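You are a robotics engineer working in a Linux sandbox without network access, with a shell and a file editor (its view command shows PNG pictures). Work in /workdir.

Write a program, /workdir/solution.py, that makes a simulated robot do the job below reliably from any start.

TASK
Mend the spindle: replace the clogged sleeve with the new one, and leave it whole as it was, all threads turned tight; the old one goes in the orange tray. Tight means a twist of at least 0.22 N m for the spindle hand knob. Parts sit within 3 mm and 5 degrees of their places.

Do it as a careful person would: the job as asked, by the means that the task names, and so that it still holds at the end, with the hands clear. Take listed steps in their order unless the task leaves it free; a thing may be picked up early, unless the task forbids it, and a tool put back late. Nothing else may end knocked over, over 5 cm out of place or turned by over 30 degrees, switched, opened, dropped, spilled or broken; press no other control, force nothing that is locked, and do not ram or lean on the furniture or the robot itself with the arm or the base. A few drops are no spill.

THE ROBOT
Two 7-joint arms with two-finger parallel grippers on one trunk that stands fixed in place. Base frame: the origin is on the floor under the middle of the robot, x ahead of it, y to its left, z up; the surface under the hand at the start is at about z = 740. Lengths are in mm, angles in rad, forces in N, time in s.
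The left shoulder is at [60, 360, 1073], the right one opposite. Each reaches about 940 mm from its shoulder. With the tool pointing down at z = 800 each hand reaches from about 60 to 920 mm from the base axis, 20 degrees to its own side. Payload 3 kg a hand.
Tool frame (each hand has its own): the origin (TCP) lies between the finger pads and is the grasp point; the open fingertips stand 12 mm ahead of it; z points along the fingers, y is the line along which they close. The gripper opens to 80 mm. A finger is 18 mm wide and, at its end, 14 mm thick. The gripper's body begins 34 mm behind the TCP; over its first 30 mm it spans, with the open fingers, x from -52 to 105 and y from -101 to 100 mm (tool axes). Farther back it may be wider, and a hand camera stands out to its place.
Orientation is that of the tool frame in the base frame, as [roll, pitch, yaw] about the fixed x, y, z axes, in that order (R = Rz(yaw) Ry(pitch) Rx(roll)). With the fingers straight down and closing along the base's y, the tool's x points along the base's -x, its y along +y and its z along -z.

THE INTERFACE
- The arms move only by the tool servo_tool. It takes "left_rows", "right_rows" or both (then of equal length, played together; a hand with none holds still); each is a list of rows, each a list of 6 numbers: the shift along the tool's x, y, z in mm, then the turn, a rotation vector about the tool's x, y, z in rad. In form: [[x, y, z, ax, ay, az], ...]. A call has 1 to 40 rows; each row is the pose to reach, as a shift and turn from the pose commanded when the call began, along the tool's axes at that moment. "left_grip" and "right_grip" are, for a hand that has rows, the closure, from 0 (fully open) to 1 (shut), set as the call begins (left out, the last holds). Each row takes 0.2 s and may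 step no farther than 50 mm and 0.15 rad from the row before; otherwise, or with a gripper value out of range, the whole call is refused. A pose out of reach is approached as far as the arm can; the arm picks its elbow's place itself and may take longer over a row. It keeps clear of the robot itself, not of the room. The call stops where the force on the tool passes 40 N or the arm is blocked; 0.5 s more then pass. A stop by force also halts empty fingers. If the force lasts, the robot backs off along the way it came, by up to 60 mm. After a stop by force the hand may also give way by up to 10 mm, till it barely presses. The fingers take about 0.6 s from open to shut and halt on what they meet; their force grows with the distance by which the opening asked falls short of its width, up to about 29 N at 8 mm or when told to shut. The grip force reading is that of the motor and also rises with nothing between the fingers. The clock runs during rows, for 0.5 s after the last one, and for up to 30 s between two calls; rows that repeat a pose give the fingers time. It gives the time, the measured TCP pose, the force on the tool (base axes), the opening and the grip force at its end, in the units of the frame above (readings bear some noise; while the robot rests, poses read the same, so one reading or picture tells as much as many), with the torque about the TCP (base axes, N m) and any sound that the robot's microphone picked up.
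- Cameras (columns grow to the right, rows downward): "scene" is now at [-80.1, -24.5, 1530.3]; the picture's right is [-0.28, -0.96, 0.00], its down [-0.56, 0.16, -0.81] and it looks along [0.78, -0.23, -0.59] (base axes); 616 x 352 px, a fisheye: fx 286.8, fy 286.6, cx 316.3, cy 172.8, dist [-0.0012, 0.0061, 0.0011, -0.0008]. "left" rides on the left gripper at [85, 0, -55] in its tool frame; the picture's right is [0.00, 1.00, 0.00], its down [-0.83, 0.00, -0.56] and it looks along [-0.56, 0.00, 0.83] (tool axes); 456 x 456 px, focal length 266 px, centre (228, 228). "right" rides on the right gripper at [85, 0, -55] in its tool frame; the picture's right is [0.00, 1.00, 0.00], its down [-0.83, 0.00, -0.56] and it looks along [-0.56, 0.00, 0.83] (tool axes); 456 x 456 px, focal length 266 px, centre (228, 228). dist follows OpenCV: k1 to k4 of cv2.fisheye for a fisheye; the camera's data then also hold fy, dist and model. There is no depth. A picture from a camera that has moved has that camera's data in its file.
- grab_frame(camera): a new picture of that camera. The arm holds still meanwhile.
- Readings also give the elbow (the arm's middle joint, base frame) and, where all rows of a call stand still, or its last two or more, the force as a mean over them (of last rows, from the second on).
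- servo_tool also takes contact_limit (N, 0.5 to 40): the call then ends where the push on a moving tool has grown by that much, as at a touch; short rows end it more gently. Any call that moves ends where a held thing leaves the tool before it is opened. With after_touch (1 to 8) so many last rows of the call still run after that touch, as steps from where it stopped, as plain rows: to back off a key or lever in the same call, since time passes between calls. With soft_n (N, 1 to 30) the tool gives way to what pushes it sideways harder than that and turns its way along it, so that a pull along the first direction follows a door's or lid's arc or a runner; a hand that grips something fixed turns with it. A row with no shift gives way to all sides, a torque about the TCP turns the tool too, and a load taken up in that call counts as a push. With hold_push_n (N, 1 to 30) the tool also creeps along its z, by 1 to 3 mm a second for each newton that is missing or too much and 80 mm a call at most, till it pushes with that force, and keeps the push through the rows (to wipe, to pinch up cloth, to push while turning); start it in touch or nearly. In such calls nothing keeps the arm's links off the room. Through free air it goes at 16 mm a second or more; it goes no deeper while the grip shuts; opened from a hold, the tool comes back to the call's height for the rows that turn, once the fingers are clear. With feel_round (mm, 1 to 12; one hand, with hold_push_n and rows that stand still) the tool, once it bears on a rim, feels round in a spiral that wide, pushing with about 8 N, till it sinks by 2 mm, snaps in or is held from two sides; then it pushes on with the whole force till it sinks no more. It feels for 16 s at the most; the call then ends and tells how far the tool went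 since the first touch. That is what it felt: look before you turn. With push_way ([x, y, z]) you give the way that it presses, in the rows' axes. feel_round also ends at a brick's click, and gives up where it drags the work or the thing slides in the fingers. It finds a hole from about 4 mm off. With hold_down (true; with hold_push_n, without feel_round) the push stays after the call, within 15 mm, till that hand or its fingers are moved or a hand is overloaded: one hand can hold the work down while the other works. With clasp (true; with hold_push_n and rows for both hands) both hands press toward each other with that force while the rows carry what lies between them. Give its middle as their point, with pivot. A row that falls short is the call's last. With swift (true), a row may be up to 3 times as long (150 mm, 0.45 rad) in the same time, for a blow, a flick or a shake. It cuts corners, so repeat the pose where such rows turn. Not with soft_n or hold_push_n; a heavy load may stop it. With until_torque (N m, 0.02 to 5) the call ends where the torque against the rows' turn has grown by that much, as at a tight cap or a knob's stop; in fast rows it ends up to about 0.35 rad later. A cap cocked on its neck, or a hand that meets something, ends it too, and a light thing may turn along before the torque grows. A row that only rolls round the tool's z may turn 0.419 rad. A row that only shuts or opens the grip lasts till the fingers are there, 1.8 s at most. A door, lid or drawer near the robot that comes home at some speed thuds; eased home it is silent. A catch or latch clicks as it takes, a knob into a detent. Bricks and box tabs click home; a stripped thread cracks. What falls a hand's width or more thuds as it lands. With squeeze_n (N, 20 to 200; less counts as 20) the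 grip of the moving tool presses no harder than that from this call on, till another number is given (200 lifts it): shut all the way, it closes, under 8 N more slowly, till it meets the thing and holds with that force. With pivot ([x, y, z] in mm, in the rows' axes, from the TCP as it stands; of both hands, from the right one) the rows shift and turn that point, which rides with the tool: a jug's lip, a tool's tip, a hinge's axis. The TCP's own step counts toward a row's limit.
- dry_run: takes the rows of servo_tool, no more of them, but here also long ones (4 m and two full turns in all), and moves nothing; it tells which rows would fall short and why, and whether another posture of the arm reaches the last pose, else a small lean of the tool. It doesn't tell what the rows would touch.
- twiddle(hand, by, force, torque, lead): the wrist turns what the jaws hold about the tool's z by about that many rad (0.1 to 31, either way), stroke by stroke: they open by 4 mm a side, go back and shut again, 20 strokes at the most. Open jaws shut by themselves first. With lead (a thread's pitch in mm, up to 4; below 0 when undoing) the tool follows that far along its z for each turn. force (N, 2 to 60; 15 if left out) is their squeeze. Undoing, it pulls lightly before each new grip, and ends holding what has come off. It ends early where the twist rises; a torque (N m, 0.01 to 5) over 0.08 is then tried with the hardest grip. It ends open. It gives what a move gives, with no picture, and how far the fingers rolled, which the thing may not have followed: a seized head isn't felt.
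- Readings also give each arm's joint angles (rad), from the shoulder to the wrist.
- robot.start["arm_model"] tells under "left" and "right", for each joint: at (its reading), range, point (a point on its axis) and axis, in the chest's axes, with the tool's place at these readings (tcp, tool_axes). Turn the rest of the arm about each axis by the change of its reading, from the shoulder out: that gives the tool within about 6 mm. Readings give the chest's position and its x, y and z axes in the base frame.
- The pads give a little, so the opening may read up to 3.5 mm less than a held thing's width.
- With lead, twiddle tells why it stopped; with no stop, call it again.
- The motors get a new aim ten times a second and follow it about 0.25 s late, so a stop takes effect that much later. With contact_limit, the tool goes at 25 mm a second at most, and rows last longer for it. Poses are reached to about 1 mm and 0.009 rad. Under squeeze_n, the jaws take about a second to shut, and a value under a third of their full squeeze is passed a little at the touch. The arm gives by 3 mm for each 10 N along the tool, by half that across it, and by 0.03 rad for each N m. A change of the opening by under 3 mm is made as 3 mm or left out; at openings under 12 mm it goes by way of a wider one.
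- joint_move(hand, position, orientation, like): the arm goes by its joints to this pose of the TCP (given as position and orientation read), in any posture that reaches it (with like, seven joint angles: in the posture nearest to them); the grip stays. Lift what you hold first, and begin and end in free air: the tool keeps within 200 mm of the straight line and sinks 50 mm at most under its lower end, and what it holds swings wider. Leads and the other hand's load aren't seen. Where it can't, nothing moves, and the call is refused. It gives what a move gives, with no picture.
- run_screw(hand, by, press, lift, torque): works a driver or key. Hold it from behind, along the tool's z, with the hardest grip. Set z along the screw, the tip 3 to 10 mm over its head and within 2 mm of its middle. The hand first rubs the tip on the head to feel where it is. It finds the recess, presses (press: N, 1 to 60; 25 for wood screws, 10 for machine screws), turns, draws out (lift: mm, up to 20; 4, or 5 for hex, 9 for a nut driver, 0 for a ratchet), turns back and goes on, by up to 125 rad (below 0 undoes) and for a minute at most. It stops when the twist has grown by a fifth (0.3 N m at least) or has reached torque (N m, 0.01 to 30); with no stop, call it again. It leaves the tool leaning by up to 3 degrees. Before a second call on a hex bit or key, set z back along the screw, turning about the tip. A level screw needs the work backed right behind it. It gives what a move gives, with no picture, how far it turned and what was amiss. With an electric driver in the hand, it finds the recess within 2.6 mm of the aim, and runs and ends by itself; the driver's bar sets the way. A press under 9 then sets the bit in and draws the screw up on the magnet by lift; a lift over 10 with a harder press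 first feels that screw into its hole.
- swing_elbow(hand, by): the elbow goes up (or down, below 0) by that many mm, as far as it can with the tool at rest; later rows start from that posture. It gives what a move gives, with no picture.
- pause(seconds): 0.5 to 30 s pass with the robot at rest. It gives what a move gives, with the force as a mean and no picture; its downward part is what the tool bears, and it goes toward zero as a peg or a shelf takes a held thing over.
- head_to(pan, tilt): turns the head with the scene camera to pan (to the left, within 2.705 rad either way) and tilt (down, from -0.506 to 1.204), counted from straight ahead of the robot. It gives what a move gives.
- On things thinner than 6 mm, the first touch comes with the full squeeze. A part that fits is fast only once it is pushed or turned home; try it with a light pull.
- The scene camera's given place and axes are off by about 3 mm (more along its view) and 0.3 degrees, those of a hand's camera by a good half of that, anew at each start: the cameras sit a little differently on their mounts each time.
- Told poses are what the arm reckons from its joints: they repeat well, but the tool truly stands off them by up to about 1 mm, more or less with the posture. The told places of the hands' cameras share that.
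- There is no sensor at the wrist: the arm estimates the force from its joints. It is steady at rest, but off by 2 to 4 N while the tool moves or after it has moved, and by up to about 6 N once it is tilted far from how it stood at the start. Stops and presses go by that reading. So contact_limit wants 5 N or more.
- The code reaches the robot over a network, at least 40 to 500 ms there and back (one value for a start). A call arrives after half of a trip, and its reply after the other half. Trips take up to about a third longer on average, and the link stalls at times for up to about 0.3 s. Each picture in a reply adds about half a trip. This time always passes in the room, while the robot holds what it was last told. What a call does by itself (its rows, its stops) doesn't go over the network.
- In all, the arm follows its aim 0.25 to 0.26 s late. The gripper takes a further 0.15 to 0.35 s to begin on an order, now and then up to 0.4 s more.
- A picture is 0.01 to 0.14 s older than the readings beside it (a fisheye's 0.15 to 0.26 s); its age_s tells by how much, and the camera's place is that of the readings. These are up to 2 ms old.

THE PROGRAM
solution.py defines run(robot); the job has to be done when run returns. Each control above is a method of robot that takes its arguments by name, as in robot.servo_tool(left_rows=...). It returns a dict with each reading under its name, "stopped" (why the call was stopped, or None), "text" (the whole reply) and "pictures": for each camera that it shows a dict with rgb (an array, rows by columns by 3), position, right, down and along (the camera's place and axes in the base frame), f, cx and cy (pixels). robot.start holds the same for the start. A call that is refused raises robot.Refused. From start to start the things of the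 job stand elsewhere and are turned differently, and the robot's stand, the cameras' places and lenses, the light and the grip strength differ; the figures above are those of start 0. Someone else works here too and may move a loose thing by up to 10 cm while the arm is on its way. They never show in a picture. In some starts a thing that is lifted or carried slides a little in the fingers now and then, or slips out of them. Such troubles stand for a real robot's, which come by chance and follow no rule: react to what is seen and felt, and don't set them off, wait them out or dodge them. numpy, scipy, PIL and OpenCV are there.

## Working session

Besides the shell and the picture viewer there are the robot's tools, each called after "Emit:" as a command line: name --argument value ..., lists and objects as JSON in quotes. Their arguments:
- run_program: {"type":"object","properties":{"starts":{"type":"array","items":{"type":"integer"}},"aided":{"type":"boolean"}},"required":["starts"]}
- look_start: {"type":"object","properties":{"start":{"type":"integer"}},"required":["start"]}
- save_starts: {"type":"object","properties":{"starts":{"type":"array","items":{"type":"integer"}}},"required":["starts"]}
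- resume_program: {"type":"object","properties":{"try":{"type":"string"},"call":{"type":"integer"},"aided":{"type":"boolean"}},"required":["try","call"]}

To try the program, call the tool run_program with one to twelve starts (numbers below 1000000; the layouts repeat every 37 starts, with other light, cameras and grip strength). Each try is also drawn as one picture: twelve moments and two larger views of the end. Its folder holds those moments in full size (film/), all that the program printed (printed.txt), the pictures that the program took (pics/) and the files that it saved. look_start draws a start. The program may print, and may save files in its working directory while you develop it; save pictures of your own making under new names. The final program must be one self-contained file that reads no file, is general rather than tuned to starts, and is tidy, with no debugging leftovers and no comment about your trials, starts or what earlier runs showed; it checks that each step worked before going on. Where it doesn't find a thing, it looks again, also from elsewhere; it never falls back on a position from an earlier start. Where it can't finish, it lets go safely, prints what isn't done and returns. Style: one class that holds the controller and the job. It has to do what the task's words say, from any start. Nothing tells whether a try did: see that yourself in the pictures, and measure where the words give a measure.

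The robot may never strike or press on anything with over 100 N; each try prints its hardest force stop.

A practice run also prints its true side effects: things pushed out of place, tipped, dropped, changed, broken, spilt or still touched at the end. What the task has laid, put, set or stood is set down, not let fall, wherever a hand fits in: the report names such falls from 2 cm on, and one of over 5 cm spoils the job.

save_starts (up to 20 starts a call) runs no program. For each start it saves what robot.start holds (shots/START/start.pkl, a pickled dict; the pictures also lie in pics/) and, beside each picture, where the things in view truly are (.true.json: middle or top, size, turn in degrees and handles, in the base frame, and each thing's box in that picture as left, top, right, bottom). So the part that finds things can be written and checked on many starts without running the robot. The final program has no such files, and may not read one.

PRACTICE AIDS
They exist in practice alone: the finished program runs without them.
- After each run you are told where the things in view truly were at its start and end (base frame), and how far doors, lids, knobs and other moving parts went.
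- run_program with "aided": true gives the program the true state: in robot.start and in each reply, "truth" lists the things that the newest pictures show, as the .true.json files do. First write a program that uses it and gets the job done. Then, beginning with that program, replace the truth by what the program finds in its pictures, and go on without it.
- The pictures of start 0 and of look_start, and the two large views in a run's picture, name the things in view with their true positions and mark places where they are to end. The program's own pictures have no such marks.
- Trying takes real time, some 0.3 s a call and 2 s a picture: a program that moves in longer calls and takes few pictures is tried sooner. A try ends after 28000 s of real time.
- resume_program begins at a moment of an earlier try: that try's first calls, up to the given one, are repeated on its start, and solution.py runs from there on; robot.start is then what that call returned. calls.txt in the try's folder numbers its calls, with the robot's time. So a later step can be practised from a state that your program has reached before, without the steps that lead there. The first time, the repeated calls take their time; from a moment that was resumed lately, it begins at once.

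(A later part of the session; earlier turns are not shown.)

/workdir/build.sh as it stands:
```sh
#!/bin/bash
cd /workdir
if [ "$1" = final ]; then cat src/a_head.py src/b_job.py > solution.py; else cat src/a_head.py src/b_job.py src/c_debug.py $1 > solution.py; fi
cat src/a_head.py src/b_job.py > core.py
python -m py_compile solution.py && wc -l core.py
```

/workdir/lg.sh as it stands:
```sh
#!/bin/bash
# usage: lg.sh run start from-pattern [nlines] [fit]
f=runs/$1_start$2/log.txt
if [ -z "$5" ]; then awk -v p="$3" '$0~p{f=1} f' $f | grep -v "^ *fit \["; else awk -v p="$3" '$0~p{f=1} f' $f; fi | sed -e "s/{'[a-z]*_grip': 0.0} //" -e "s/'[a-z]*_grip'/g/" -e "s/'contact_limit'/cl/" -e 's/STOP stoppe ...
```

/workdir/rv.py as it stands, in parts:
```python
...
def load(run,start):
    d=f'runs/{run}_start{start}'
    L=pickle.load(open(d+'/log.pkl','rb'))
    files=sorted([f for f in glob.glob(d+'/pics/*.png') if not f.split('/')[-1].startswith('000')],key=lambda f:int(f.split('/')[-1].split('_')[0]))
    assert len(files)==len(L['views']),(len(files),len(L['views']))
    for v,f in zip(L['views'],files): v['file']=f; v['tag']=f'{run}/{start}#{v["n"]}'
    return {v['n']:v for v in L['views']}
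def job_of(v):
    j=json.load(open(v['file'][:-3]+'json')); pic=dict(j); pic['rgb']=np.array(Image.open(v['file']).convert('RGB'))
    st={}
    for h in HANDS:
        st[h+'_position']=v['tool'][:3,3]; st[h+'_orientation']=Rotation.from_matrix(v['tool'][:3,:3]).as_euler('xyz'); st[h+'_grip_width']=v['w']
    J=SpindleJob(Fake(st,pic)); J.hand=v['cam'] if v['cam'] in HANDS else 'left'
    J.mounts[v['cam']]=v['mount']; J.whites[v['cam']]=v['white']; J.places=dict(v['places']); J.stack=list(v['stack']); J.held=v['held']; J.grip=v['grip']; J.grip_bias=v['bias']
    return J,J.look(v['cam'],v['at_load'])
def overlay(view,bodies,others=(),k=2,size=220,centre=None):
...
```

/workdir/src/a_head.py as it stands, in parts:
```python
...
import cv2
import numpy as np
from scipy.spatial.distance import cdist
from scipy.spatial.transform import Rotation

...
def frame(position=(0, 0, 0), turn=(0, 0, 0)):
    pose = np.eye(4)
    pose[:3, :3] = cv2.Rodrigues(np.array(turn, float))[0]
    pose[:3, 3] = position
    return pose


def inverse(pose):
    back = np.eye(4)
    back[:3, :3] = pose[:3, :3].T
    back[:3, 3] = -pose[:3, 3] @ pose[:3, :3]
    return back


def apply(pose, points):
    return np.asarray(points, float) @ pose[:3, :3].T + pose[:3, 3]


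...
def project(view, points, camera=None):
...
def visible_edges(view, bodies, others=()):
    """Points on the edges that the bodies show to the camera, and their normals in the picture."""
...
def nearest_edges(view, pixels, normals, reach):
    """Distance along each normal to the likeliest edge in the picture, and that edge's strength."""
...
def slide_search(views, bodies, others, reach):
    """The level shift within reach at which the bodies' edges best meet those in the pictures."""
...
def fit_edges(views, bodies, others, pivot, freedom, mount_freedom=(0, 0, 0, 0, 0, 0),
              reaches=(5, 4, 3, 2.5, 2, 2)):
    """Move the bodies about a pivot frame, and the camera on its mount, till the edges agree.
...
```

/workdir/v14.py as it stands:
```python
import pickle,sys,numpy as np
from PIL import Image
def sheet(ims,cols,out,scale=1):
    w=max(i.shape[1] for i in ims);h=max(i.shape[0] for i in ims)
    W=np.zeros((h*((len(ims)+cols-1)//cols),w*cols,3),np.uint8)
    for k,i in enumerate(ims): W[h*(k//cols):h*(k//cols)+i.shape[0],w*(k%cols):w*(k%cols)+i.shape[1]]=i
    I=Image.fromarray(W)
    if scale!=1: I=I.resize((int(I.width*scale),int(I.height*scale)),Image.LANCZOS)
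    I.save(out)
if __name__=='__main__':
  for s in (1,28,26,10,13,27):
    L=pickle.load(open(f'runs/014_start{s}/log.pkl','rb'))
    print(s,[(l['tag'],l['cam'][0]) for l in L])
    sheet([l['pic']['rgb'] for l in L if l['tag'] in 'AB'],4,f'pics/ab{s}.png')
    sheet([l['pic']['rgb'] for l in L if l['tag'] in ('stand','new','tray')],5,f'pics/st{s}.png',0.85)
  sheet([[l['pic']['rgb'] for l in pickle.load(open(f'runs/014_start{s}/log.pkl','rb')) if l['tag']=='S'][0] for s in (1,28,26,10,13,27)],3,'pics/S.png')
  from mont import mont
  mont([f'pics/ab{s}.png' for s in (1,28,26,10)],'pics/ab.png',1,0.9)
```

```bash
cd /workdir && for s in 2 45 73; do echo == $s; grep -n -B9 -m1 "! sight_spindle" runs/019_start$s/log.txt | sed 's/  */ /g' | cut -c1-190; done
```

```text
== 2
963- > turn_knob -5.23 0.40 
964- #380 t637 r 14r [591.8, -47.7, 875.4] tw -2.66 F [-3.1, 1.7, 0.3] Tz 0.15 w 36.7 30.1 
965- < turn_knob True
966- > regrip_knob 2.65 
967- #381 t639 r 1r {'right_grip': 0.24} [591.9, -47.8, 875.5] tw -2.66 F [1.0, 2.2, 0.4] Tz 0.22 w 60.8 0.0 
968- #382 t642 r 14r [592.5, -48.1, 876.3] tw 2.59 F [1.9, 1.6, 1.5] Tz 0.14 w 60.8 0.0 
969- #383 look right stand e[ 0.5 -0.2 0. ] tilt0 yaw-140.0;
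970- > sight_spindle view 3 
971- fit ['stand', 'new sleeve', 'flange', 'collar', 'knob'] q 0.29 [ 0.43 -0.43 0. 0. 0. 0. ] 
972: ! sight_spindle RuntimeError('the spindle is not as it was')
== 45
799- #320 t564 l pause {'seconds': 0.8} [703.5, 72.5, 860.2] tw -0.11 F [2.8, -3.1, 1.1] Tz 0.03 w 21.3 31.8 
800- #321 t566 l 5r {'contact_limit': 14} [703.6, 72.5, 860.2] tw -0.11 F [2.3, -0.9, 0.8] Tz 0.03 w 21.3 31.8 STOP stopped in row 4 (left hand): the force on the tool changed by as much as 
801- #322 t568 l pause {'seconds': 0.8} [703.6, 72.5, 860.2] tw -0.11 F [2.2, -0.2, 0.9] Tz 0.02 w 21.3 31.9 
802- > let_go T[703.9 72.4 834. ][0. 0. 1.] 
803- #323 t569 l 1r {'left_grip': 0.4375} [703.8, 73.1, 859.9] tw -0.11 F [1.3, 0.4, 1.3] Tz 0.02 w 45.3 0.1 
804- #324 t571 l 4r [703.7, 73.2, 905.1] tw -0.11 F [2.2, 0.5, 0.3] Tz -0.12 w 45.3 0.0 
805- #325 look left stand e[0.9 0.4 0. ] tilt0 yaw74.0;
806- > sight_spindle view 
807- fit ['stand', 'new sleeve', 'flange', 'collar'] q 0.21 [-4.69 0.47 0. 0. 0. 0. ] 
808: ! sight_spindle RuntimeError('the spindle is not as it was')
== 73
1281- #459 t612 l 1r {'left_grip': np.float64(0.24)} [629.2, 75.9, 878.0] tw 2.57 F [1.3, -2.3, -0.4] Tz -0.08 w 60.8 0.0 
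1282- #460 t613 l 2r [629.2, 76.2, 899.7] tw 2.57 F [0.4, -1.6, -0.9] Tz -0.1 w 60.8 0.0 
1283-> mount knob 
1284- > tighten 
1285- > regrip_knob 2.65 
1286- #461 t614 l 1r {'left_grip': 0.24} [629.2, 76.1, 899.6] tw 2.57 F [0.1, -1.6, -1.1] Tz -0.1 w 60.8 0.1 
1287- #462 look left stand e[0.2 0.8 0. ] tilt0 yaw-89.0; knob e[ 0.2 0.8 21.9] tilt0 yaw-135.0;
1288- > sight_spindle view 3 
1289- fit ['stand', 'new sleeve', 'flange', 'collar', 'knob'] q 0.33 [ 0.8 -0.78 0. 0. 0. 0. ] 
1290: ! sight_spindle RuntimeError('the spindle is not as it was')
```

```bash
cd /workdir && grep -E "fit \['stand'|look" runs/019_start2/log.txt | tail -32 | head -26 | sed 's/  */ /g' | cut -c1-130 | grep fit; python - <<'E'
from rv import *
ims=[]
for s,ns in ((2,(377,383)),(45,(325,)),(73,(462,))):
    V=load('019',s)
    for n in ns:
        n=max(k for k in V if k<=n)
        J,view=job_of(V[n]); ims.append(overlay(view,[(k,J.places[k]) for k in ('stand',*J.stack) if k!=J.held],k=2,size=300))
sheet(ims,2,'pics/a.png')
E
```

```text
 fit ['stand', 'new sleeve', 'flange'] q 0.81 [ 0. -0.32 0. 0. 0. 0. ] 
 fit ['stand', 'new sleeve', 'flange'] q 0.75 [-0.12 0.29 0. 0. 0. 0. ] 
 fit ['stand', 'new sleeve', 'flange', 'collar'] q 0.79 [ 0.25 -0.18 0. 0. 0. -0. ] 
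 fit ['stand', 'new sleeve', 'flange', 'collar'] q 0.70 [ 0.08 -0.4 0. 0. 0. -0. ] 
 fit ['stand', 'new sleeve', 'flange', 'collar'] q 0.65 [-0.47 0.36 0. 0. 0. 0. ] 
 fit ['stand', 'new sleeve', 'flange', 'collar', 'knob'] q 0.51 [-0.53 0.47 0. 0. 0. 0. ] 
 fit ['stand', 'new sleeve', 'flange', 'collar', 'knob'] q 0.56 [-0.72 0.7 0. 0. 0. 0. ] 
 fit ['stand', 'new sleeve', 'flange', 'collar', 'knob'] q 0.51 [ 0.43 -0.43 0. 0. 0. 0. ] 
 fit ['stand', 'new sleeve', 'flange', 'collar', 'knob'] q 0.29 [ 0.43 -0.43 0. 0. 0. 0. ] 
```

View /workdir/pics/a.png

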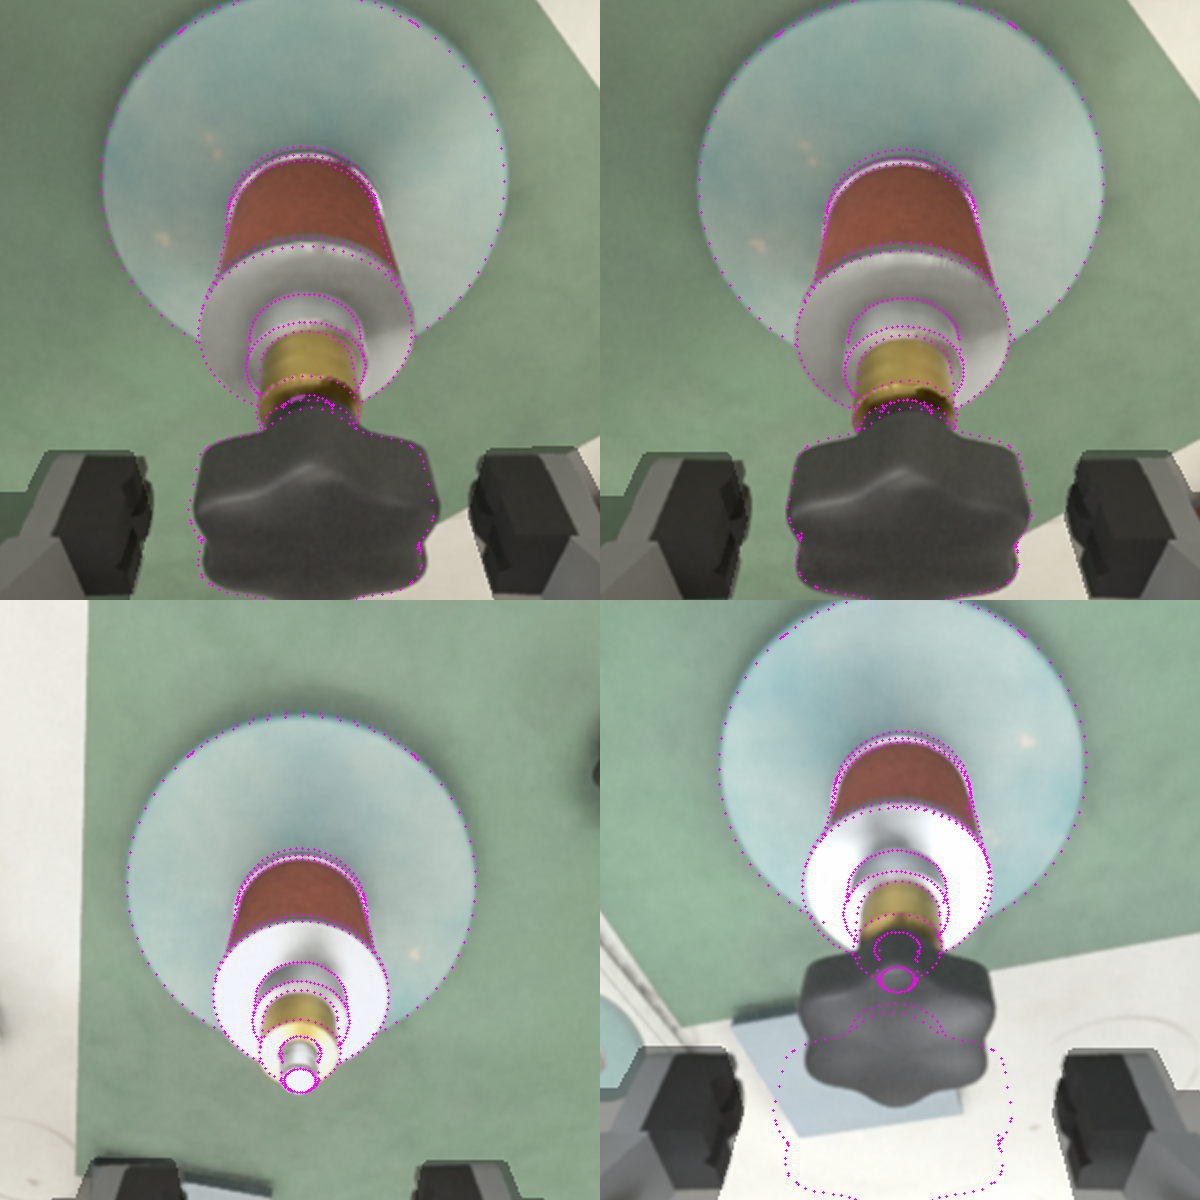

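```bash
cd /workdir && python - <<'E'
from rv import *
for s,ns in ((2,(377,383)),(45,(325,))):
    V=load('019',s)
    for n in ns:
        n=max(k for k in V if k<=n)
        J,view=job_of(V[n])
        for names in (('stand',*J.stack),[k for k in ('stand',*J.stack) if k!='knob']):
            B=[(k,J.places[k]) for k in names]; O=[(k,J.places[k]) for k in J.stack if k not in names]
            sc,M=slide_search([view],B,O,8)
            print(s,n,len(B),'%.2f'%sc,M[:2,3],'%.2f'%slide_search([view],B,O,0)[0],end=' ')
            q,m,_=fit_edges([view],B,O,J.places['stand'],(3,3,0,0,0,0)); print('%.2f'%q,m[:2,3], len(visible_edges(view,B,O)[0]))
        if s==45:
            steps=np.arange(-8,8.1,2)
            print(np.array([[slide_search([view],[(k,frame((x,y,0))@p) for k,p in B],O,0)[0] for x in steps] for y in steps]))
E
```

```text
2 377 5 0.63 [1.14 0.  ] 0.53 0.37 [ 1.47 -0.13] 560
2 377 4 0.60 [1.14 0.  ] 0.53 0.39 [ 1.64 -0.15] 454
2 383 5 0.59 [-1.14  0.  ] 0.59 0.64 [-0.84  0.07] 557
2 383 4 0.58 [0. 0.] 0.58 0.62 [-0.02  0.  ] 450
45 325 4 0.75 [ 0.   -1.14] 0.74 0.22 [4.12 0.84] 537
45 325 4 0.75 [ 0.   -1.14] 0.74 0.22 [4.12 0.84] 537
[[0.17 0.19 0.21 0.24 0.26 0.26 0.23 0.21 0.17]
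 [0.16 0.21 0.24 0.28 0.3  0.3  0.28 0.21 0.16]
 [0.2  0.22 0.27 0.35 0.41 0.4  0.3  0.24 0.18]
 [0.2  0.23 0.31 0.5  0.67 0.49 0.32 0.25 0.2 ]
 [0.19 0.24 0.35 0.55 0.74 0.5  0.34 0.22 0.2 ]
 [0.2  0.28 0.34 0.45 0.52 0.44 0.32 0.21 0.2 ]
 [0.23 0.27 0.3  0.37 0.39 0.37 0.29 0.21 0.17]
 [0.22 0.24 0.3  0.33 0.34 0.32 0.28 0.2  0.18]
 [0.21 0.21 0.3  0.32 0.3  0.28 0.26 0.21 0.17]]
```

```bash
cd /workdir && python - <<'E'
from rv import *
V=load('019',45); J,view=job_of(V[325])
B=[(k,J.places[k]) for k in ('stand',*J.stack)]
for r in ((5,),(5,4),(5,4,3),(3,),(2,),(2,2,2)):
    q,m,_=fit_edges([view],B,[],J.places['stand'],(3,3,0,0,0,0),reaches=r); print(r,'%.2f'%q,m[:2,3])
P,N=visible_edges(view,B); uv=project(view,P)
for r in (5,2):
    g,st=nearest_edges(view,uv,N,r); print(r,np.percentile(g,[1,10,30,50,70,90,99]),np.percentile(st,[10,50,90]))
print(J.places['stand'])
E
```

```text
(5,) 0.76 [ 1.06 -0.06]
(5, 4) 0.67 [2.39 0.24]
(5, 4, 3) 0.33 [3.83 0.58]
(3,) 0.76 [ 0.9  -0.05]
(2,) 0.76 [ 0.76 -0.03]
(2, 2, 2) 0.41 [2.75 0.44]
5 [-1.34 -0.66 -0.13  0.13  0.46  1.38  2.68] [0.93 0.99 0.99]
2 [-1.44 -0.67 -0.14  0.12  0.42  1.12  2.39] [0.91 0.99 0.99]
[[  0.97  -0.24   0.   703.88]
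 [  0.24   0.97   0.    72.42]
 [  0.     0.     1.   740.  ]
 [  0.     0.     0.     1.  ]]
```

```bash
cd /workdir && python - <<'E'
a=open('src/a_head.py').read()
i=a.index('def inverse(pose):'); j=a.index('def apply(')
a=a[:i]+a[j:]
a=a.replace('import numpy as np\n','import numpy as np\nfrom numpy.linalg import inv as inverse\n')
open('src/a_head.py','w').write(a)
E
./build.sh; W=165 ./lg.sh 019 73 "> mount flange" 100 | grep -v -E "^< (sight_sp|check_load F)" | sed -e 's/stand e[^;]*;//' | sed -n '5,75p'
```

```text
1438 core.py
#261 t364 l 1r [629.7, 76.9, 909.9] tw -0.08 F [0.5, -1.1, -0.4] Tz 0.01 w 79.9 0.1  
#262 t368 l 19r [550.0, -50.3, 909.9] tw 2.53 F [0.8, -0.2, 0.2] Tz -0.14 w 79.9 0.0  
#263 t370 l 3r [550.5, -50.5, 813.4] tw 2.53 F [0.1, -1.6, 0.9] Tz -0.09 w 79.9 0.0  
#264 look left  
< sight_part 0.59
#265 t371 l 3r {g: 0.36250000000000004} [550.6, -50.5, 782.9] tw 2.53 F [-0.3, -1.7, 0.1] Tz -0.12 w 59.8 0.0  
#266 t373 l 6r {cl: 9} [550.7, -50.9, 757.8] tw 2.53 F [0.5, -0.2, -0.5] Tz 0.1 w 50.8 0.0  
#267 t373 l 1r  [550.7, -50.8, 757.9] tw 2.53 F [0.4, -0.3, -0.4] Tz 0.1 w 50.8 0.0  
> close_on flange False 
#268 t375 l 1r {'squeeze_n': 200, g: 1.0} [550.6, -50.1, 758.1] tw 2.53 F [-0.7, -0.3, -0.2] Tz -0.02 w 27.4 35.7  
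#269 look left   flange e[-0.6 -1.4 -0.4] tilt0 yaw8.0;
< sight_load (0.63,T[-0.5  0.  18.7][ 0. -0. -1.])
#270 t377 l 6r  [550.6, -50.6, 783.4] tw 2.53 F [0.8, -1.8, -1.7] Tz -0.04 w 27.4 36.1  
> slip_on 
> bring_over_shaft 
#271 look left   flange e[-0.5 -0.7 -0.1] tilt0 yaw8.0;
< sight_load (0.74,T[-0.5  0.2 18.3][ 0. -0. -1.])
> travel T[629.7  76.7 903.1][-0.  0. -1.] 
#272 t379 l 6r  [550.5, -50.0, 928.1] tw 2.53 F [0.5, -1.1, -2.3] Tz -0.01 w 27.4 36.2  
#273 t384 l 18r  [629.9, 77.2, 928.5] tw -0.06 F [-1.4, -0.7, -1.5] Tz -0.04 w 27.4 35.8  
#274 t384 l 2r  [629.3, 76.2, 903.7] tw -0.06 F [1.1, -1.5, -1.1] Tz -0.05 w 27.4 36.2  
#275 look left   flange e[0.3 1.4 0.2] tilt0 yaw-127.0;
< sight_load (0.65,T[-0.5  0.3 19. ][ 0. -0. -1.])
#276 look left   flange e[0.3 1.4 0.2] tilt0 yaw-127.0;
> line_up -0.26 125.00 
#277 t386 l 2r  [630.2, 76.1, 883.3] tw -0.07 F [0.7, -0.1, -0.7] Tz -0.06 w 27.4 35.9  
#278 look left   flange e[ 0.2  1.3 -0.2] tilt0 yaw-127.0;
< sight_load (0.63,T[-0.5  0.4 18.7][ 0. -0. -1.])
#279 look left   flange e[ 0.2  1.3 -0.2] tilt0 yaw-127.0;
#280 t387 l 1r  [630.2, 76.0, 883.5] tw -0.07 F [0.9, -0.1, -0.8] Tz -0.01 w 27.4 36.1  
#281 t388 l 1r  [629.5, 77.4, 882.9] tw -0.06 F [1.2, 0.2, -1.0] Tz -0.01 w 27.4 35.8  
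#282 t389 l 1r  [630.2, 76.1, 882.9] tw -0.06 F [0.5, 0.2, -0.8] Tz 0.02 w 27.4 35.9  
#283 t389 l 1r  [629.5, 76.2, 883.4] tw -0.06 F [0.2, 0.5, -1.2] Tz -0.05 w 27.4 36.1  
< bring_over_shaft -0.26
#284 t392 l 10r {cl: 6} [629.6, 76.3, 872.6] tw -0.06 F [0.1, -0.4, -1.5] Tz 0.01 w 27.4 36.1  
#285 t394 l 12r {cl: 7} [629.5, 76.2, 864.1] tw -0.06 F [0.8, -0.6, -0.8] Tz -0.08 w 27.4 36.2 STOP5 touch
#286 t395 l pause {'seconds': 0.8} [629.5, 76.2, 864.1] tw -0.06 F [0.7, -0.7, -0.5] Tz -0.08 w 27.4 35.6  
#287 t396 l 10r {cl: 10} [629.7, 76.2, 864.0] tw -0.06 F [0.6, -1.3, -0.8] Tz -0.11 w 27.4 36.1 STOP3 touch
#288 t398 l pause {'seconds': 0.8} [629.7, 76.2, 864.0] tw -0.06 F [0.2, -1.0, -0.5] Tz -0.11 w 27.4 36.0  
#289 t399 l 10r {cl: 14} [629.7, 76.2, 863.9] tw -0.06 F [-0.3, -0.9, -0.4] Tz -0.2 w 27.4 36.1 STOP4 touch
#290 t400 l pause {'seconds': 0.8} [629.7, 76.2, 863.9] tw -0.06 F [-0.3, -0.9, -0.4] Tz -0.2 w 27.4 36.3  
! slip_on RuntimeError('the flange sticks on the way down')
! mount RuntimeError('the flange sticks on the way down')
> recover flange 
> press 0 
#291 t401 l 1r  [629.7, 76.2, 863.9] tw -0.06 F [-0.1, -1.0, -0.5] Tz -0.2 w 27.4 35.7  
#292 t402 l 4r  [629.7, 76.2, 893.7] tw -0.06 F [0.1, -0.2, -0.9] Tz -0.15 w 27.4 36.5  
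> put_aside left 
#293 look left   flange e[0.7 0.4 0.2] tilt1 yaw-127.0;
< sight_load (0.64,T[-0.5  0.1 18.9][ 0. -0. -1.])
> best_spot flange T[ 0.1  0.1 18.1][ 0. -0. -1.] left 
< best_spot T[490.   0. 740.][0. 0. 1.]
> travel T[490.1   0.1 788.1][ 0. -0. -1.] 
#294 t404 l 2r  [629.2, 77.1, 918.4] tw -0.06 F [0.2, -1.4, -2.3] Tz -0.28 w 27.4 35.8  
#295 t408 l 18r  [489.7, 1.6, 918.2] tw 2.52 F [0.8, -0.4, -1.4] Tz -0.04 w 27.4 35.6  
#296 t410 l 6r  [489.3, 0.4, 787.8] tw 2.53 F [0.9, -1.2, -1.2] Tz -0.01 w 27.4 35.8  
#297 look left   flange e[-0.8 -0.7  0.3] tilt1 yaw8.0;
#298 look left   flange e[-0.8 -1.7  0.3] tilt1 yaw8.0;
< sight_load (0.65,T[-1.4 -0.7 18.6][-0.01 -0.   -1.  ])
< check_load True
> set_down T[490.   0. 740.][0. 0. 1.] 
#299 t412 l 5r {cl: 8} [488.7, -0.8, 763.6] tw 2.53 F [0.8, -0.9, -1.2] Tz 0.06 w 27.4 35.5  
#300 t414 l 6r {cl: 6} [488.7, -0.3, 758.0] tw 2.53 F [0.5, -1.6, 0.3] Tz -0.04 w 27.4 36.4 STOP6 touch
#301 t415 l pause {'seconds': 0.8} [488.7, -0.3, 758.0] tw 2.53 F [0.5, -1.3, 0.9] Tz -0.04 w 27.4 36.1  
> let_go T[490.   0. 740.][0. 0. 1.] 
#302 t416 l 1r {g: 0.36250000000000004} [488.7, -0.4, 758.0] tw 2.53 F [0.4, -0.9, 0.8] Tz -0.04 w 51.1 0.1  
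#303 t418 l 4r  [488.6, -0.4, 803.4] tw 2.53 F [1.0, -0.7, -0.9] Tz -0.14 w 51.1 0.0  
#304 look left  
< sight_part 0.53
#305 t419 l 1r {g: np.float64(0.36124999999999996)} [488.6, -0.5, 803.3] tw 2.53 F [1.0, -0.8, -1.0] Tz -0.14 w 51.1 0.0  
#306 t420 l 7r  [488.8, -1.0, 899.7] tw 2.53 F [0.3, -0.3, -0.8] Tz -0.05 w 51.1 0.0  
```

```bash
cd /workdir && python - <<'E'
from rv import *
V=load('019',73)
ims=[]
for n in (276,279):
    J,view=job_of(V[n]); im=np.array(Image.open(V[n]['file']).convert('RGB'))
    c=project(view,apply(J.places['stand'],[[0,0,105]]))[0].astype(int); print(c)
    ims.append(cv2.resize(im[c[1]-70:c[1]+70,c[0]-70:c[0]+70],None,fx=4,fy=4,interpolation=cv2.INTER_CUBIC))
sheet(ims,2,'pics/a.png')
E
W=150 ./lg.sh 019 10 "> remove collar" 60 | grep -v -E "^< (sight_sp|check_load F)" | sed -e 's/stand e[^;]*;//' | sed -n '10,56p'
```

```text
[225 242]
[223 268]
#136 t235 r 1r  [465.6, -10.1, 847.7] tw -0.12 F [-0.4, -0.5, 0.9] Tz 0.14 w 44.6 0.1  
#137 t236 r 1r  [465.5, -10.1, 847.7] tw -0.11 F [-0.7, -0.2, 0.7] Tz 0.12 w 44.6 0.1  
> close_on collar True 
#138 t238 r 1r {'squeeze_n': 200, g: 1.0} [465.5, -10.2, 847.8] tw -0.11 F [-0.6, -0.4, 0.6] Tz 0.12 w 21.2 39.8  
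#139 look right   new sleeve e[ 1.6 -1.1 -1.3] tilt17 yaw37.0; collar e[-0.4  0.3 -0.7] tilt0 yaw-131.0;
< sight_load (0.49,T[-0.1 -0.2 13.6][ 0.02  0.   -1.  ])
#140 t241 r 8r  [465.5, -9.6, 886.2] tw -0.11 F [-1.2, -0.3, -0.7] Tz -0.06 w 0.0 27.7 STOP stopped in row 8 (right hand): the held thing left the too
#141 t242 r pause {'seconds': 0.8} [465.5, -9.6, 886.2] tw -0.11 F [-0.7, -0.5, -0.8] Tz -0.03 w 0.0 28.0  
! take RuntimeError('the collar left the fingers')
! remove RuntimeError('the collar left the fingers')
> recover collar 
> press 0 
#142 t243 r 1r  [465.5, -9.6, 886.2] tw -0.11 F [-0.8, -0.5, -0.9] Tz -0.02 w 0.0 27.9  
#143 t245 r 1r {g: 0.4375} [465.5, -9.6, 886.2] tw -0.11 F [-1.0, -0.5, -0.9] Tz -0.04 w 44.6 0.0  
#144 t246 r 1r  [464.9, -9.1, 900.2] tw -0.11 F [-0.4, -0.8, -1.5] Tz -0.01 w 44.6 0.0  
> search collar 
> views_of [465.77  -9.47 879.71] 
> travel T[510.8  -9.5 910. ][ 0.  0. -1.] 80 
#145 t247 r 2r [511.1, -9.3, 909.7] tw 0.13 F [-1.9, -0.2, -0.8] Tz -0.03 w 79.7 0.0  
#146 look right   new sleeve e[ 1.6 -1.1 -1.3] tilt17 yaw37.0;
> travel T[420.8  -9.5 910. ][ 0.  0. -1.] 80 
#147 t249 r 3r [420.4, -9.4, 910.2] tw 0.02 F [-0.6, -0.6, -1.2] Tz 0.01 w 79.7 0.1  
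#148 look right   new sleeve e[ 1.6 -1.1 -1.3] tilt17 yaw37.0;
< views_of (view,view)
> locate collar [465.77  -9.47 879.71] (view,view) 
< locate False
> views_of [465.77  -9.47 879.71] 300 
> travel T[ 510.8   -9.5 1040. ][ 0.  0. -1.] 80 
#149 t251 r 4r [510.7, -9.6, 1040.3] tw 0.13 F [-1.4, 0.0, 0.4] Tz -0.02 w 79.7 0.0  
#150 look right   new sleeve e[ 1.6 -1.1 -1.3] tilt17 yaw37.0;
> travel T[ 420.8   -9.5 1040. ][ 0.  0. -1.] 80 
#151 t253 r 3r [421.0, -9.6, 1040.2] tw 0.02 F [-0.9, -0.2, 0.0] Tz 0.07 w 79.7 0.0  
#152 look right   new sleeve e[ 1.6 -1.1 -1.3] tilt17 yaw37.0;
< views_of (view,view)
> likely_places collar (view,view) 3 
< likely_places (T[450.  15. 740.][0. 0. 1.],T[480.  15. 740.][0. 0. 1.])
> views_of [450.  15. 740.] 
> travel T[495.  15. 910.][ 0.  0. -1.] 80 
#153 t255 r 4r [494.0, 14.2, 910.0] tw 0.08 F [-0.4, -0.1, 0.2] Tz -0.01 w 79.7 0.1  
#154 look right   new sleeve e[ 1.6 -1.1 -1.3] tilt17 yaw37.0;
> travel T[405.  15. 910.][ 0.  0. -1.] 80 
#155 t256 r 3r [404.4, 14.6, 909.2] tw -0.04 F [0.8, -0.4, -0.1] Tz 0.01 w 79.7 0.0  
#156 look right   new sleeve e[ 1.6 -1.1 -1.3] tilt17 yaw37.0;
< views_of (view,view)
> locate collar [450.  15. 740.] (view,view) 
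> shows_colour collar T[470.3  22.  751.3][-0.96  0.25 -0.08] (view,view) 
< shows_colour True
```

View /workdir/pics/a.png

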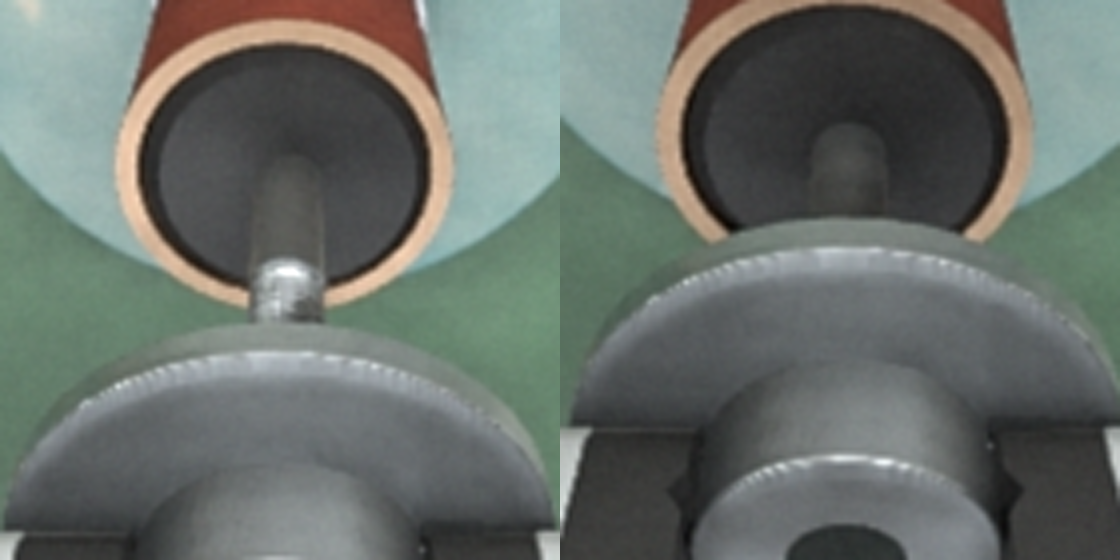

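```bash
cd /workdir && W=175 ./lg.sh 019 10 "#156 look" 900 | sed -e 's/stand e[^;]*;//' -e 's/new sleeve e[^;]*;//' | grep -E "^[<>!] |collar e|STOP|heard" | grep -v -E "^< (sight_sp|check_load F|sight_load|views_of|turn_knob|regrip|knob_is|sight_seated)|^> (travel|let_go|turn_knob|regrip|knob_is|line_up|press)" | cut -c1-150 | head -120
```

```text
> locate collar [450.  15. 740.] (view,view) 
> shows_colour collar T[470.3  22.  751.3][-0.96  0.25 -0.08] (view,view) 
< shows_colour True
< locate True
> remove collar 
> remove flange 
> take right flange True 
#159 look right    collar e[ -1.8  34.8 -91.3] tilt0 yaw-131.0;
> close_on flange True 
#164 look right    flange e[-0.4 -1.5  0.6] tilt0 yaw-131.0; collar e[ -1.8  34.8 -91.3] ti
> put_aside right 
#166 look right    flange e[-0.6 -1.8  0.1] tilt0 yaw-131.0; collar e[  -1.8   33.8 -143.3]
> best_spot flange T[ 0.8  0.  17.9][ 0.  0. -1.] right 
< best_spot T[ 570. -120.  740.][0. 0. 1.]
#170 look right    flange e[ 0.5 -0.5  0.9] tilt0 yaw-60.0; collar e[-105.8  143.8  -40.3] 
#171 look right    flange e[ 0.5 -0.5 -0.1] tilt0 yaw-60.0; collar e[-105.8  142.8  -41.3] 
> set_down T[ 570. -120.  740.][0. 0. 1.] 
#173 t280 r 6r {cl: 6} [569.2, -119.6, 758.6] tw 1.39 F [-0.7, -0.8, 0.2] Tz 0.02 w 26.5 40.1 STOP6 touch
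#177 look right    collar e[-105.8  142.8  -11.3] tilt0 yaw-60.0;
< sight_part 0.88
> scrap old sleeve 
> take right old sleeve True 
#181 look right    collar e[-105.8  142.8  -11.3] tilt0 yaw-60.0;
> close_on old sleeve True 
#186 look right   old sleeve e[ 0.7 -0.4 -0.3] tilt0 yaw-132.0;  collar e[-105.8  142.8  -1
> put_in_tray 
#188 look right   old sleeve e[-0.5 -0.5  0.9] tilt0 yaw-132.0;  collar e[-105.8  142.8  -1
> likely_places tray (view) 
< likely_places (T[ 560. -360.  740.][0. 0. 1.])
> set_down T[ 560. -360.  744.][0. 0. 1.] 
#197 t316 r 6r {cl: 6} [559.8, -360.7, 802.1] tw 0.17 F [-0.6, 0.5, 0.3] Tz 0.11 w 49.0 15.5 STOP6 touch
< sight_part 0.43
> mount new sleeve 
> fetch new sleeve right True 
> take left new sleeve False 
< sight_part 0.71
> close_on new sleeve False 
> put_aside right 
> best_spot new sleeve T[-0.7  0.5 45.1][-0.01 -0.   -1.  ] right 
< best_spot T[510. 130. 740.][0. 0. 1.]
#216 look left    collar e[-105.8  142.8  -11.3] tilt0 yaw-60.0;
#217 look left    collar e[-105.8  142.8  -11.3] tilt0 yaw-60.0;
< check_load True
> set_down T[510. 130. 740.][0. 0. 1.] 
#222 look left    collar e[-105.8  142.8  -11.3] tilt0 yaw-60.0;
< sight_part 1.87
> take right new sleeve True 
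#227 look right   collar e[-105.8  142.8  -11.3] tilt0 yaw-60.0;
< sight_part 1.42
> close_on new sleeve False 
#236 look right    collar e[-105.8  142.8  -11.3] tilt0 yaw-60.0;
> slip_on 
> bring_over_shaft 
#238 look right    collar e[-105.8  142.8  -11.3] tilt0 yaw-60.0;
#242 look right    collar e[-105.8  142.8  -11.3] tilt0 yaw-60.0;
#243 look right    collar e[-105.8  142.8  -11.3] tilt0 yaw-60.0;
#248 look right    collar e[-105.8  142.8  -11.3] tilt0 yaw-60.0;
#249 look right    collar e[-105.8  142.8  -11.3] tilt0 yaw-60.0;
< bring_over_shaft -0.52
#257 look right    collar e[-105.8  142.8  -11.3] tilt0 yaw-60.0;
#258 look right    collar e[-105.8  142.8  -11.3] tilt0 yaw-60.0;
#264 look right   collar e[-105.8  142.8  -11.3] tilt0 yaw-60.0;
> mount flange 
> fetch flange right True 
> take right flange True 
#268 look right   collar e[-105.8  142.8  -11.3] tilt0 yaw-60.0;
! sight_part RuntimeError('the flange is not where it was')
! take RuntimeError('the flange is not where it was')
! fetch RuntimeError('the flange is not where it was')
! mount RuntimeError('the flange is not where it was')
> recover flange 
> search flange 
> views_of [ 569.19 -119.66  747.6 ] 
#273 look right   collar e[-105.8  142.8  -11.3] tilt0 yaw-60.0;
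#275 look right   collar e[-105.8  142.8  -11.3] tilt0 yaw-60.0;
> locate flange [ 569.19 -119.66  747.6 ] (view,view) 
> shows_colour flange T[ 569.1 -119.3  741.5][ 0.   -0.04  1.  ] (view,view) 
< shows_colour True
< locate True
> mount flange 
> fetch flange right True 
> take right flange True 
#278 look right   collar e[-105.8  142.8  -11.3] tilt0 yaw-60.0;
< sight_part 0.60
> close_on flange False 
#284 look right   flange e[ 0.1 -0.9  0.6] tilt0 yaw-60.0; collar e[-105.8  142.8  -11.3] tilt0 yaw-60.0;
> slip_on 
> bring_over_shaft 
#286 look right   flange e[-0.2 -0.1  0.7] tilt0 yaw-60.0; collar e[-105.8  142.8  -36.3] tilt0 yaw-60.0;
#290 look right   flange e[-0.4 -0.3  0.5] tilt0 yaw-90.0; collar e[  -1.8   33.8 -156.3] tilt0 yaw-90.0;
#291 look right   flange e[-0.4 -0.3 -0.5] tilt0 yaw-90.0; collar e[  -1.8   33.8 -157.3] tilt0 yaw-90.0;
#297 look right   flange e[-0.1 -0.8  0.7] tilt0 yaw-90.0; collar e[  -1.8   33.8 -136.3] tilt0 yaw-90.0;
#298 look right   flange e[-0.1 -0.8  0.7] tilt0 yaw-90.0; collar e[  -1.8   33.8 -136.3] tilt0 yaw-90.0;
< bring_over_shaft -0.52
#302 t445 r 12r {cl: 7} [465.8, -10.1, 864.1] tw 0.07 F [-1.2, -0.4, 0.0] Tz 0.15 w 27.4 39.3 STOP5 touch
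#304 t448 r 10r {cl: 10} [465.7, -10.1, 864.0] tw 0.07 F [-1.0, 0.0, 0.0] Tz 0.12 w 27.4 39.3 STOP3 touch
#306 t451 r 10r {cl: 14} [465.7, -10.2, 862.9] tw 0.07 F [-1.0, -0.2, -1.7] Tz 0.09 w 27.4 39.8 STOP4 touch
! slip_on RuntimeError('the flange sticks on the way down')
! mount RuntimeError('the flange sticks on the way down')
> recover flange 
> put_aside right 
#310 look right   flange e[-0.4 -0.7 -0.2] tilt1 yaw-90.0; collar e[  -2.8   33.8 -148.3] tilt1 yaw-90.0;
> best_spot flange T[ 0.3  0.2 18. ][ 0. -0. -1.] right 
< best_spot T[ 570. -120.  740.][0. 0. 1.]
#314 look right   flange e[ 0.7 -1.4 -0.4] tilt1 yaw-60.0; collar e[-106.8  141.8  -42.3] tilt1 yaw-60.0;
#315 look right   flange e[ 0.7 -1.4  0.6] tilt1 yaw-60.0; collar e[-106.8  141.8  -41.3] tilt1 yaw-60.0;
> set_down T[ 570. -120.  740.][0. 0. 1.] 
#320 look right   flange e[ 0.  -2.   0.6] tilt0 yaw-60.0; collar e[-107.8  141.8  -11.3] tilt0 yaw-60.0;
< sight_part 1.43
> search flange 
> views_of [ 570.61 -118.71  747.6 ] 
#324 look right   collar e[-107.8  141.8  -11.3] tilt0 yaw-60.0;
#326 look right   collar e[-107.8  141.8  -11.3] tilt0 yaw-60.0;
> locate flange [ 570.61 -118.71  747.6 ] (view,view) 
> shows_colour flange T[ 570.3 -118.6  741.3][ 0.01 -0.04  1.  ] (view,view) 
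< shows_colour True
< locate True
> mount flange 
> fetch flange right True 
> take right flange True 
```

```bash
cd /workdir && W=185 ./lg.sh 019 1 "> close_on old" 400 fit | sed -e 's/stand e[^;]*;//' -e 's/new sleeve e[^;]*;//' | grep -E "^[<>!] |sleeve e|STOP|heard|^fit" | grep -v -E "^< (sight_sp|check_load F|views_of|turn_knob|regrip|knob_is|sight_seated)|^> (let_go|turn_knob|regrip|knob_is|line_up|press)" | cut -c1-140 | head -64; echo; grep -B7 -A3 "40 N\|force on the tool passed\|over 40" runs/019_start45/log.txt | sed 's/  */ /g' | cut -c1-200 | head -30
```

```text
> close_on old sleeve True 
#192 look right   old sleeve e[-0.6  0.6 -0.5] tilt0 yaw88.0; 
fit ['old sleeve'] q 0.83 [ 0.17 -0.02  0.    0.    0.    0.  ] 
fit ['old sleeve'] q 0.68 [-0.06 -0.01  0.11  0.02 -0.13 -0.  ] 
< sight_load (0.68,T[-31.4  -0.6  48.6][ 0.55  0.01 -0.84])
> put_aside left 
#194 look right   old sleeve e[0.6 0.  0. ] tilt1 yaw88.0; 
fit ['old sleeve'] q 0.65 [-0.03  0.22 -1.05  0.05 -0.02 -0.  ] 
fit ['old sleeve'] q 0.65 [-0.02  0.22  2.9   0.05 -0.02 -0.  ] 
fit ['old sleeve'] q 0.61 [-0.02  0.17  6.52  0.05 -0.02 -0.  ] 
fit ['old sleeve'] q 0.68 [-0.22  0.32 -0.97  0.13 -0.49  0.  ] 
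< sight_load (0.71,T[-32.   -0.3  49.5][ 0.55  0.01 -0.84])
< check_load True
> best_spot old sleeve T[-32.   -0.3  49.6][ 0.55  0.01 -0.84] left 
< best_spot T[430. -50. 740.][0. 0. 1.]
> travel T[429.7 -49.8 829. ][ 0.55 -0.01 -0.84] 
#198 look right   old sleeve e[-0.5  0.3 -0.3] tilt1 yaw121.0; 
#199 look right   old sleeve e[ 0.5  0.3 -0.3] tilt1 yaw121.0; 
fit ['old sleeve'] q 0.64 [ 0.02  0.26  0.01  0.04 -0.05  0.  ] 
fit ['old sleeve'] q 0.64 [ 0.03  0.26  3.95  0.05 -0.05 -0.  ] 
fit ['old sleeve'] q 0.64 [ 0.04  0.26  7.88  0.05 -0.06  0.  ] 
fit ['old sleeve'] q 0.71 [-0.16  0.35 -0.01  0.11 -0.69  0.  ] 
< sight_load (0.71,T[-32.5   0.2  49.2][ 0.56  0.01 -0.83])
> set_down T[430. -50. 740.][0. 0. 1.] 
#201 t301 r 6r {cl: 6} [430.4, -48.7, 801.8] tw 1.66 F [-3.7, 1.5, 1.0] Tz 0.1 w 48.8 19.2 STOP6 touch
#205 look right   old sleeve e[ 1.   0.  -1.5] tilt4 yaw121.0; 
fit ['old sleeve'] q 0.61 [-0.06  0.23  0.    0.    0.    0.  ] 
< sight_part 3.56
> in_tray old sleeve 
< in_tray False
> fetch old sleeve left False 
> take left old sleeve False 
> travel T[ 400. -540. 1130.][ 0.  0. -1.] 
> travel T[426.4 -49.9 839. ][ 0.3  -0.   -0.95] 80 
#210 look left   old sleeve e[-2.6  0.1 -1.5] tilt4 yaw121.0; 
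fit ['old sleeve'] q 0.38 [-0.21  0.96  0.    0.    0.    0.  ] 
! sight_part RuntimeError('the old sleeve is not where it was')
! take RuntimeError('the old sleeve is not where it was')
! fetch RuntimeError('the old sleeve is not where it was')
! scrap RuntimeError('the old sleeve is not where it was')
> recover old sleeve 
> search old sleeve 
> views_of [426.44 -49.94 767.5 ] 
> travel T[ 381.4  -49.9 1110. ][ 0.  0. -1.] 80 
> travel T[ 471.4  -49.9 1110. ][ 0.  0. -1.] 80 
> locate old sleeve [426.44 -49.94 767.5 ] (view,view) 
fit ['old sleeve'] q 0.62 [-0.33  1.04 -3.67  3.96 -3.29 -0.  ] 
fit ['old sleeve'] q 0.74 [ 0.44  0.47  2.32 -0.03 -4.31  0.  ] 
fit ['old sleeve'] q 0.58 [ 0.79 -2.16 -3.4  -2.64 -6.36 -0.  ] 
fit ['old sleeve'] q 0.60 [ 0.67  0.37 -3.96  0.76 -4.56 -0.  ] 
fit ['old sleeve'] q 0.74 [ 1.6  -2.76 -8.71  0.09 -4.36  0.  ] 
> shows_colour old sleeve T[432.4 -48.3 742.4][-0.07  0.    1.  ] (view,view) 
< shows_colour True
< locate True
> scrap old sleeve 
> in_tray old sleeve 
< in_tray False
> fetch old sleeve left False 
> take left old sleeve False 
> travel T[432.4 -48.3 839. ][ 0.3   0.   -0.95] 80 
#222 look left   old sleeve e[ 3.4  1.7 -1.5] tilt4 yaw121.0; 
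fit ['old sleeve'] q 0.37 [-0.73  0.06  0.    0.    0.    0.  ] 
! sight_part RuntimeError('the old sleeve is not where it was')
! take RuntimeError('the old sleeve is not where it was')

 #282 t508 l 1r [704.5, 72.1, 881.3] tw -0.10 F [1.6, -0.6, -0.4] Tz -0.04 w 26.4 31.8 
 #283 t509 l 1r [704.8, 71.9, 882.5] tw -0.10 F [1.5, -0.6, -0.3] Tz 0.07 w 26.4 32.4 
 #284 t510 l 1r [703.6, 70.8, 882.1] tw -0.10 F [1.3, 0.4, -1.0] Tz 0.08 w 26.4 32.3 
 < bring_over_shaft 0.26
 #285 t513 l 10r {'contact_limit': 6} [703.9, 71.3, 871.4] tw -0.10 F [2.0, -1.1, -0.8] Tz 0.07 w 25.6 32.3 
 #286 t516 l 12r {'contact_limit': 7} [703.7, 71.2, 836.9] tw -0.10 F [2.7, 1.9, 3.2] Tz 0.21 w 25.6 31.8 
 > let_go T[703.6 72.3 819. ][0. 0. 1.] 
 #287 t518 l 1r {'left_grip': 0.36250000000000004} [703.4, 71.8, 835.7] tw -0.10 F [2.5, -0.1, 0.0] Tz 0.06 w 45.7 0.1 STOP stopped in row 1 (left hand): the force on the tool passed its limit at 40 N
 #288 t520 l 5r [703.7, 71.8, 884.7] tw -0.10 F [2.3, 1.8, 1.1] Tz 0.12 w 45.6 0.2 
 #289 look left stand e[0.6 0.3 0. ] tilt0 yaw74.0;
 > sight_spindle view 
```

```bash
cd /workdir && python - <<'E'
from rv import *
V=load('019',1); print([n for n in V if n>195])
ims=[np.array(Image.open(V[n]['file']).convert('RGB')) for n in (198,210,[n for n in V if n>212][0])]
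ks=[n for n in V if n>222]
ims+=[np.array(Image.open(V[n]['file']).convert('RGB')) for n in ks[-5:-2]]; print(ks)
sheet(ims,3,'pics/a.png')
E
W=185 ./lg.sh 019 1 "#222 look" 400 | sed -e 's/stand e[^;]*;//' -e 's/new sleeve e[^;]*;//' | grep -E "^[<>!] |sleeve e|STOP|heard" | tail -32 | cut -c1-140
```

```text
[198, 199, 205, 210, 217, 219, 222, 229, 231, 234, 239, 241, 245, 247, 249, 252, 255, 256]
[229, 231, 234, 239, 241, 245, 247, 249, 252, 255, 256]
#245 look left   old sleeve e[-0.2  1.5  1.6] tilt0 yaw110.0; 
> likely_places tray (view) 
< likely_places (T[835. 270. 740.][0. 0. 1.])
> travel T[833.9 269.7 918.2][ 0.22 -0.19 -0.96] 
#247 look left   old sleeve e[-0.2  2.7  1.3] tilt0 yaw110.0; 
> likely_places tray (view) 
< likely_places (T[855. 270. 740.][0. 0. 1.])
> travel T[854.1 269.2 918.2][ 0.28 -0.08 -0.96] 
#249 look left   old sleeve e[0.5 1.2 0.3] tilt0 yaw134.0; 
> likely_places tray (view) 
< likely_places ()
! put_in_tray RuntimeError('the tray is not where it was')
! scrap RuntimeError('the tray is not where it was')
> recover old sleeve 
> press 0 
> put_aside left 
#252 look left   old sleeve e[-0.4  1.2  0.2] tilt0 yaw134.0; 
< sight_load (0.81,T[12.5  1.1 42.7][-0.29 -0.   -0.96])
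< check_load False
> best_spot old sleeve T[12.4  1.1 42.4][-0.29 -0.   -0.96] left 
< best_spot T[710.  80. 740.][0. 0. 1.]
> travel T[710.1  81.2 814.2][-0.26 -0.14 -0.96] 
#255 look left   old sleeve e[0.5 0.2 0.7] tilt0 yaw0.0; 
#256 look left   old sleeve e[ 0.5 -0.8  0.7] tilt0 yaw0.0; 
< sight_load (0.71,T[12.6  0.9 42.8][-0.29 -0.   -0.95])
< check_load False
> set_down T[710.  80. 740.][0. 0. 1.] 
#257 t386 l 5r {cl: 8} [711.3, 80.7, 795.6] tw -1.43 F [-0.3, -1.2, -0.3] Tz 0.12 w 48.8 19.2 STOP5 touch
#259 t389 l 9r {cl: 6} [711.3, 80.6, 795.6] tw -1.43 F [-1.0, -1.0, -1.3] Tz 0.16 w 48.8 18.6 STOP4 touch
! set_down RuntimeError('something is in the way of the old sleeve')
! put_aside RuntimeError('something is in the way of the old sleeve')
! recover RuntimeError('something is in the way of the old sleeve')
```

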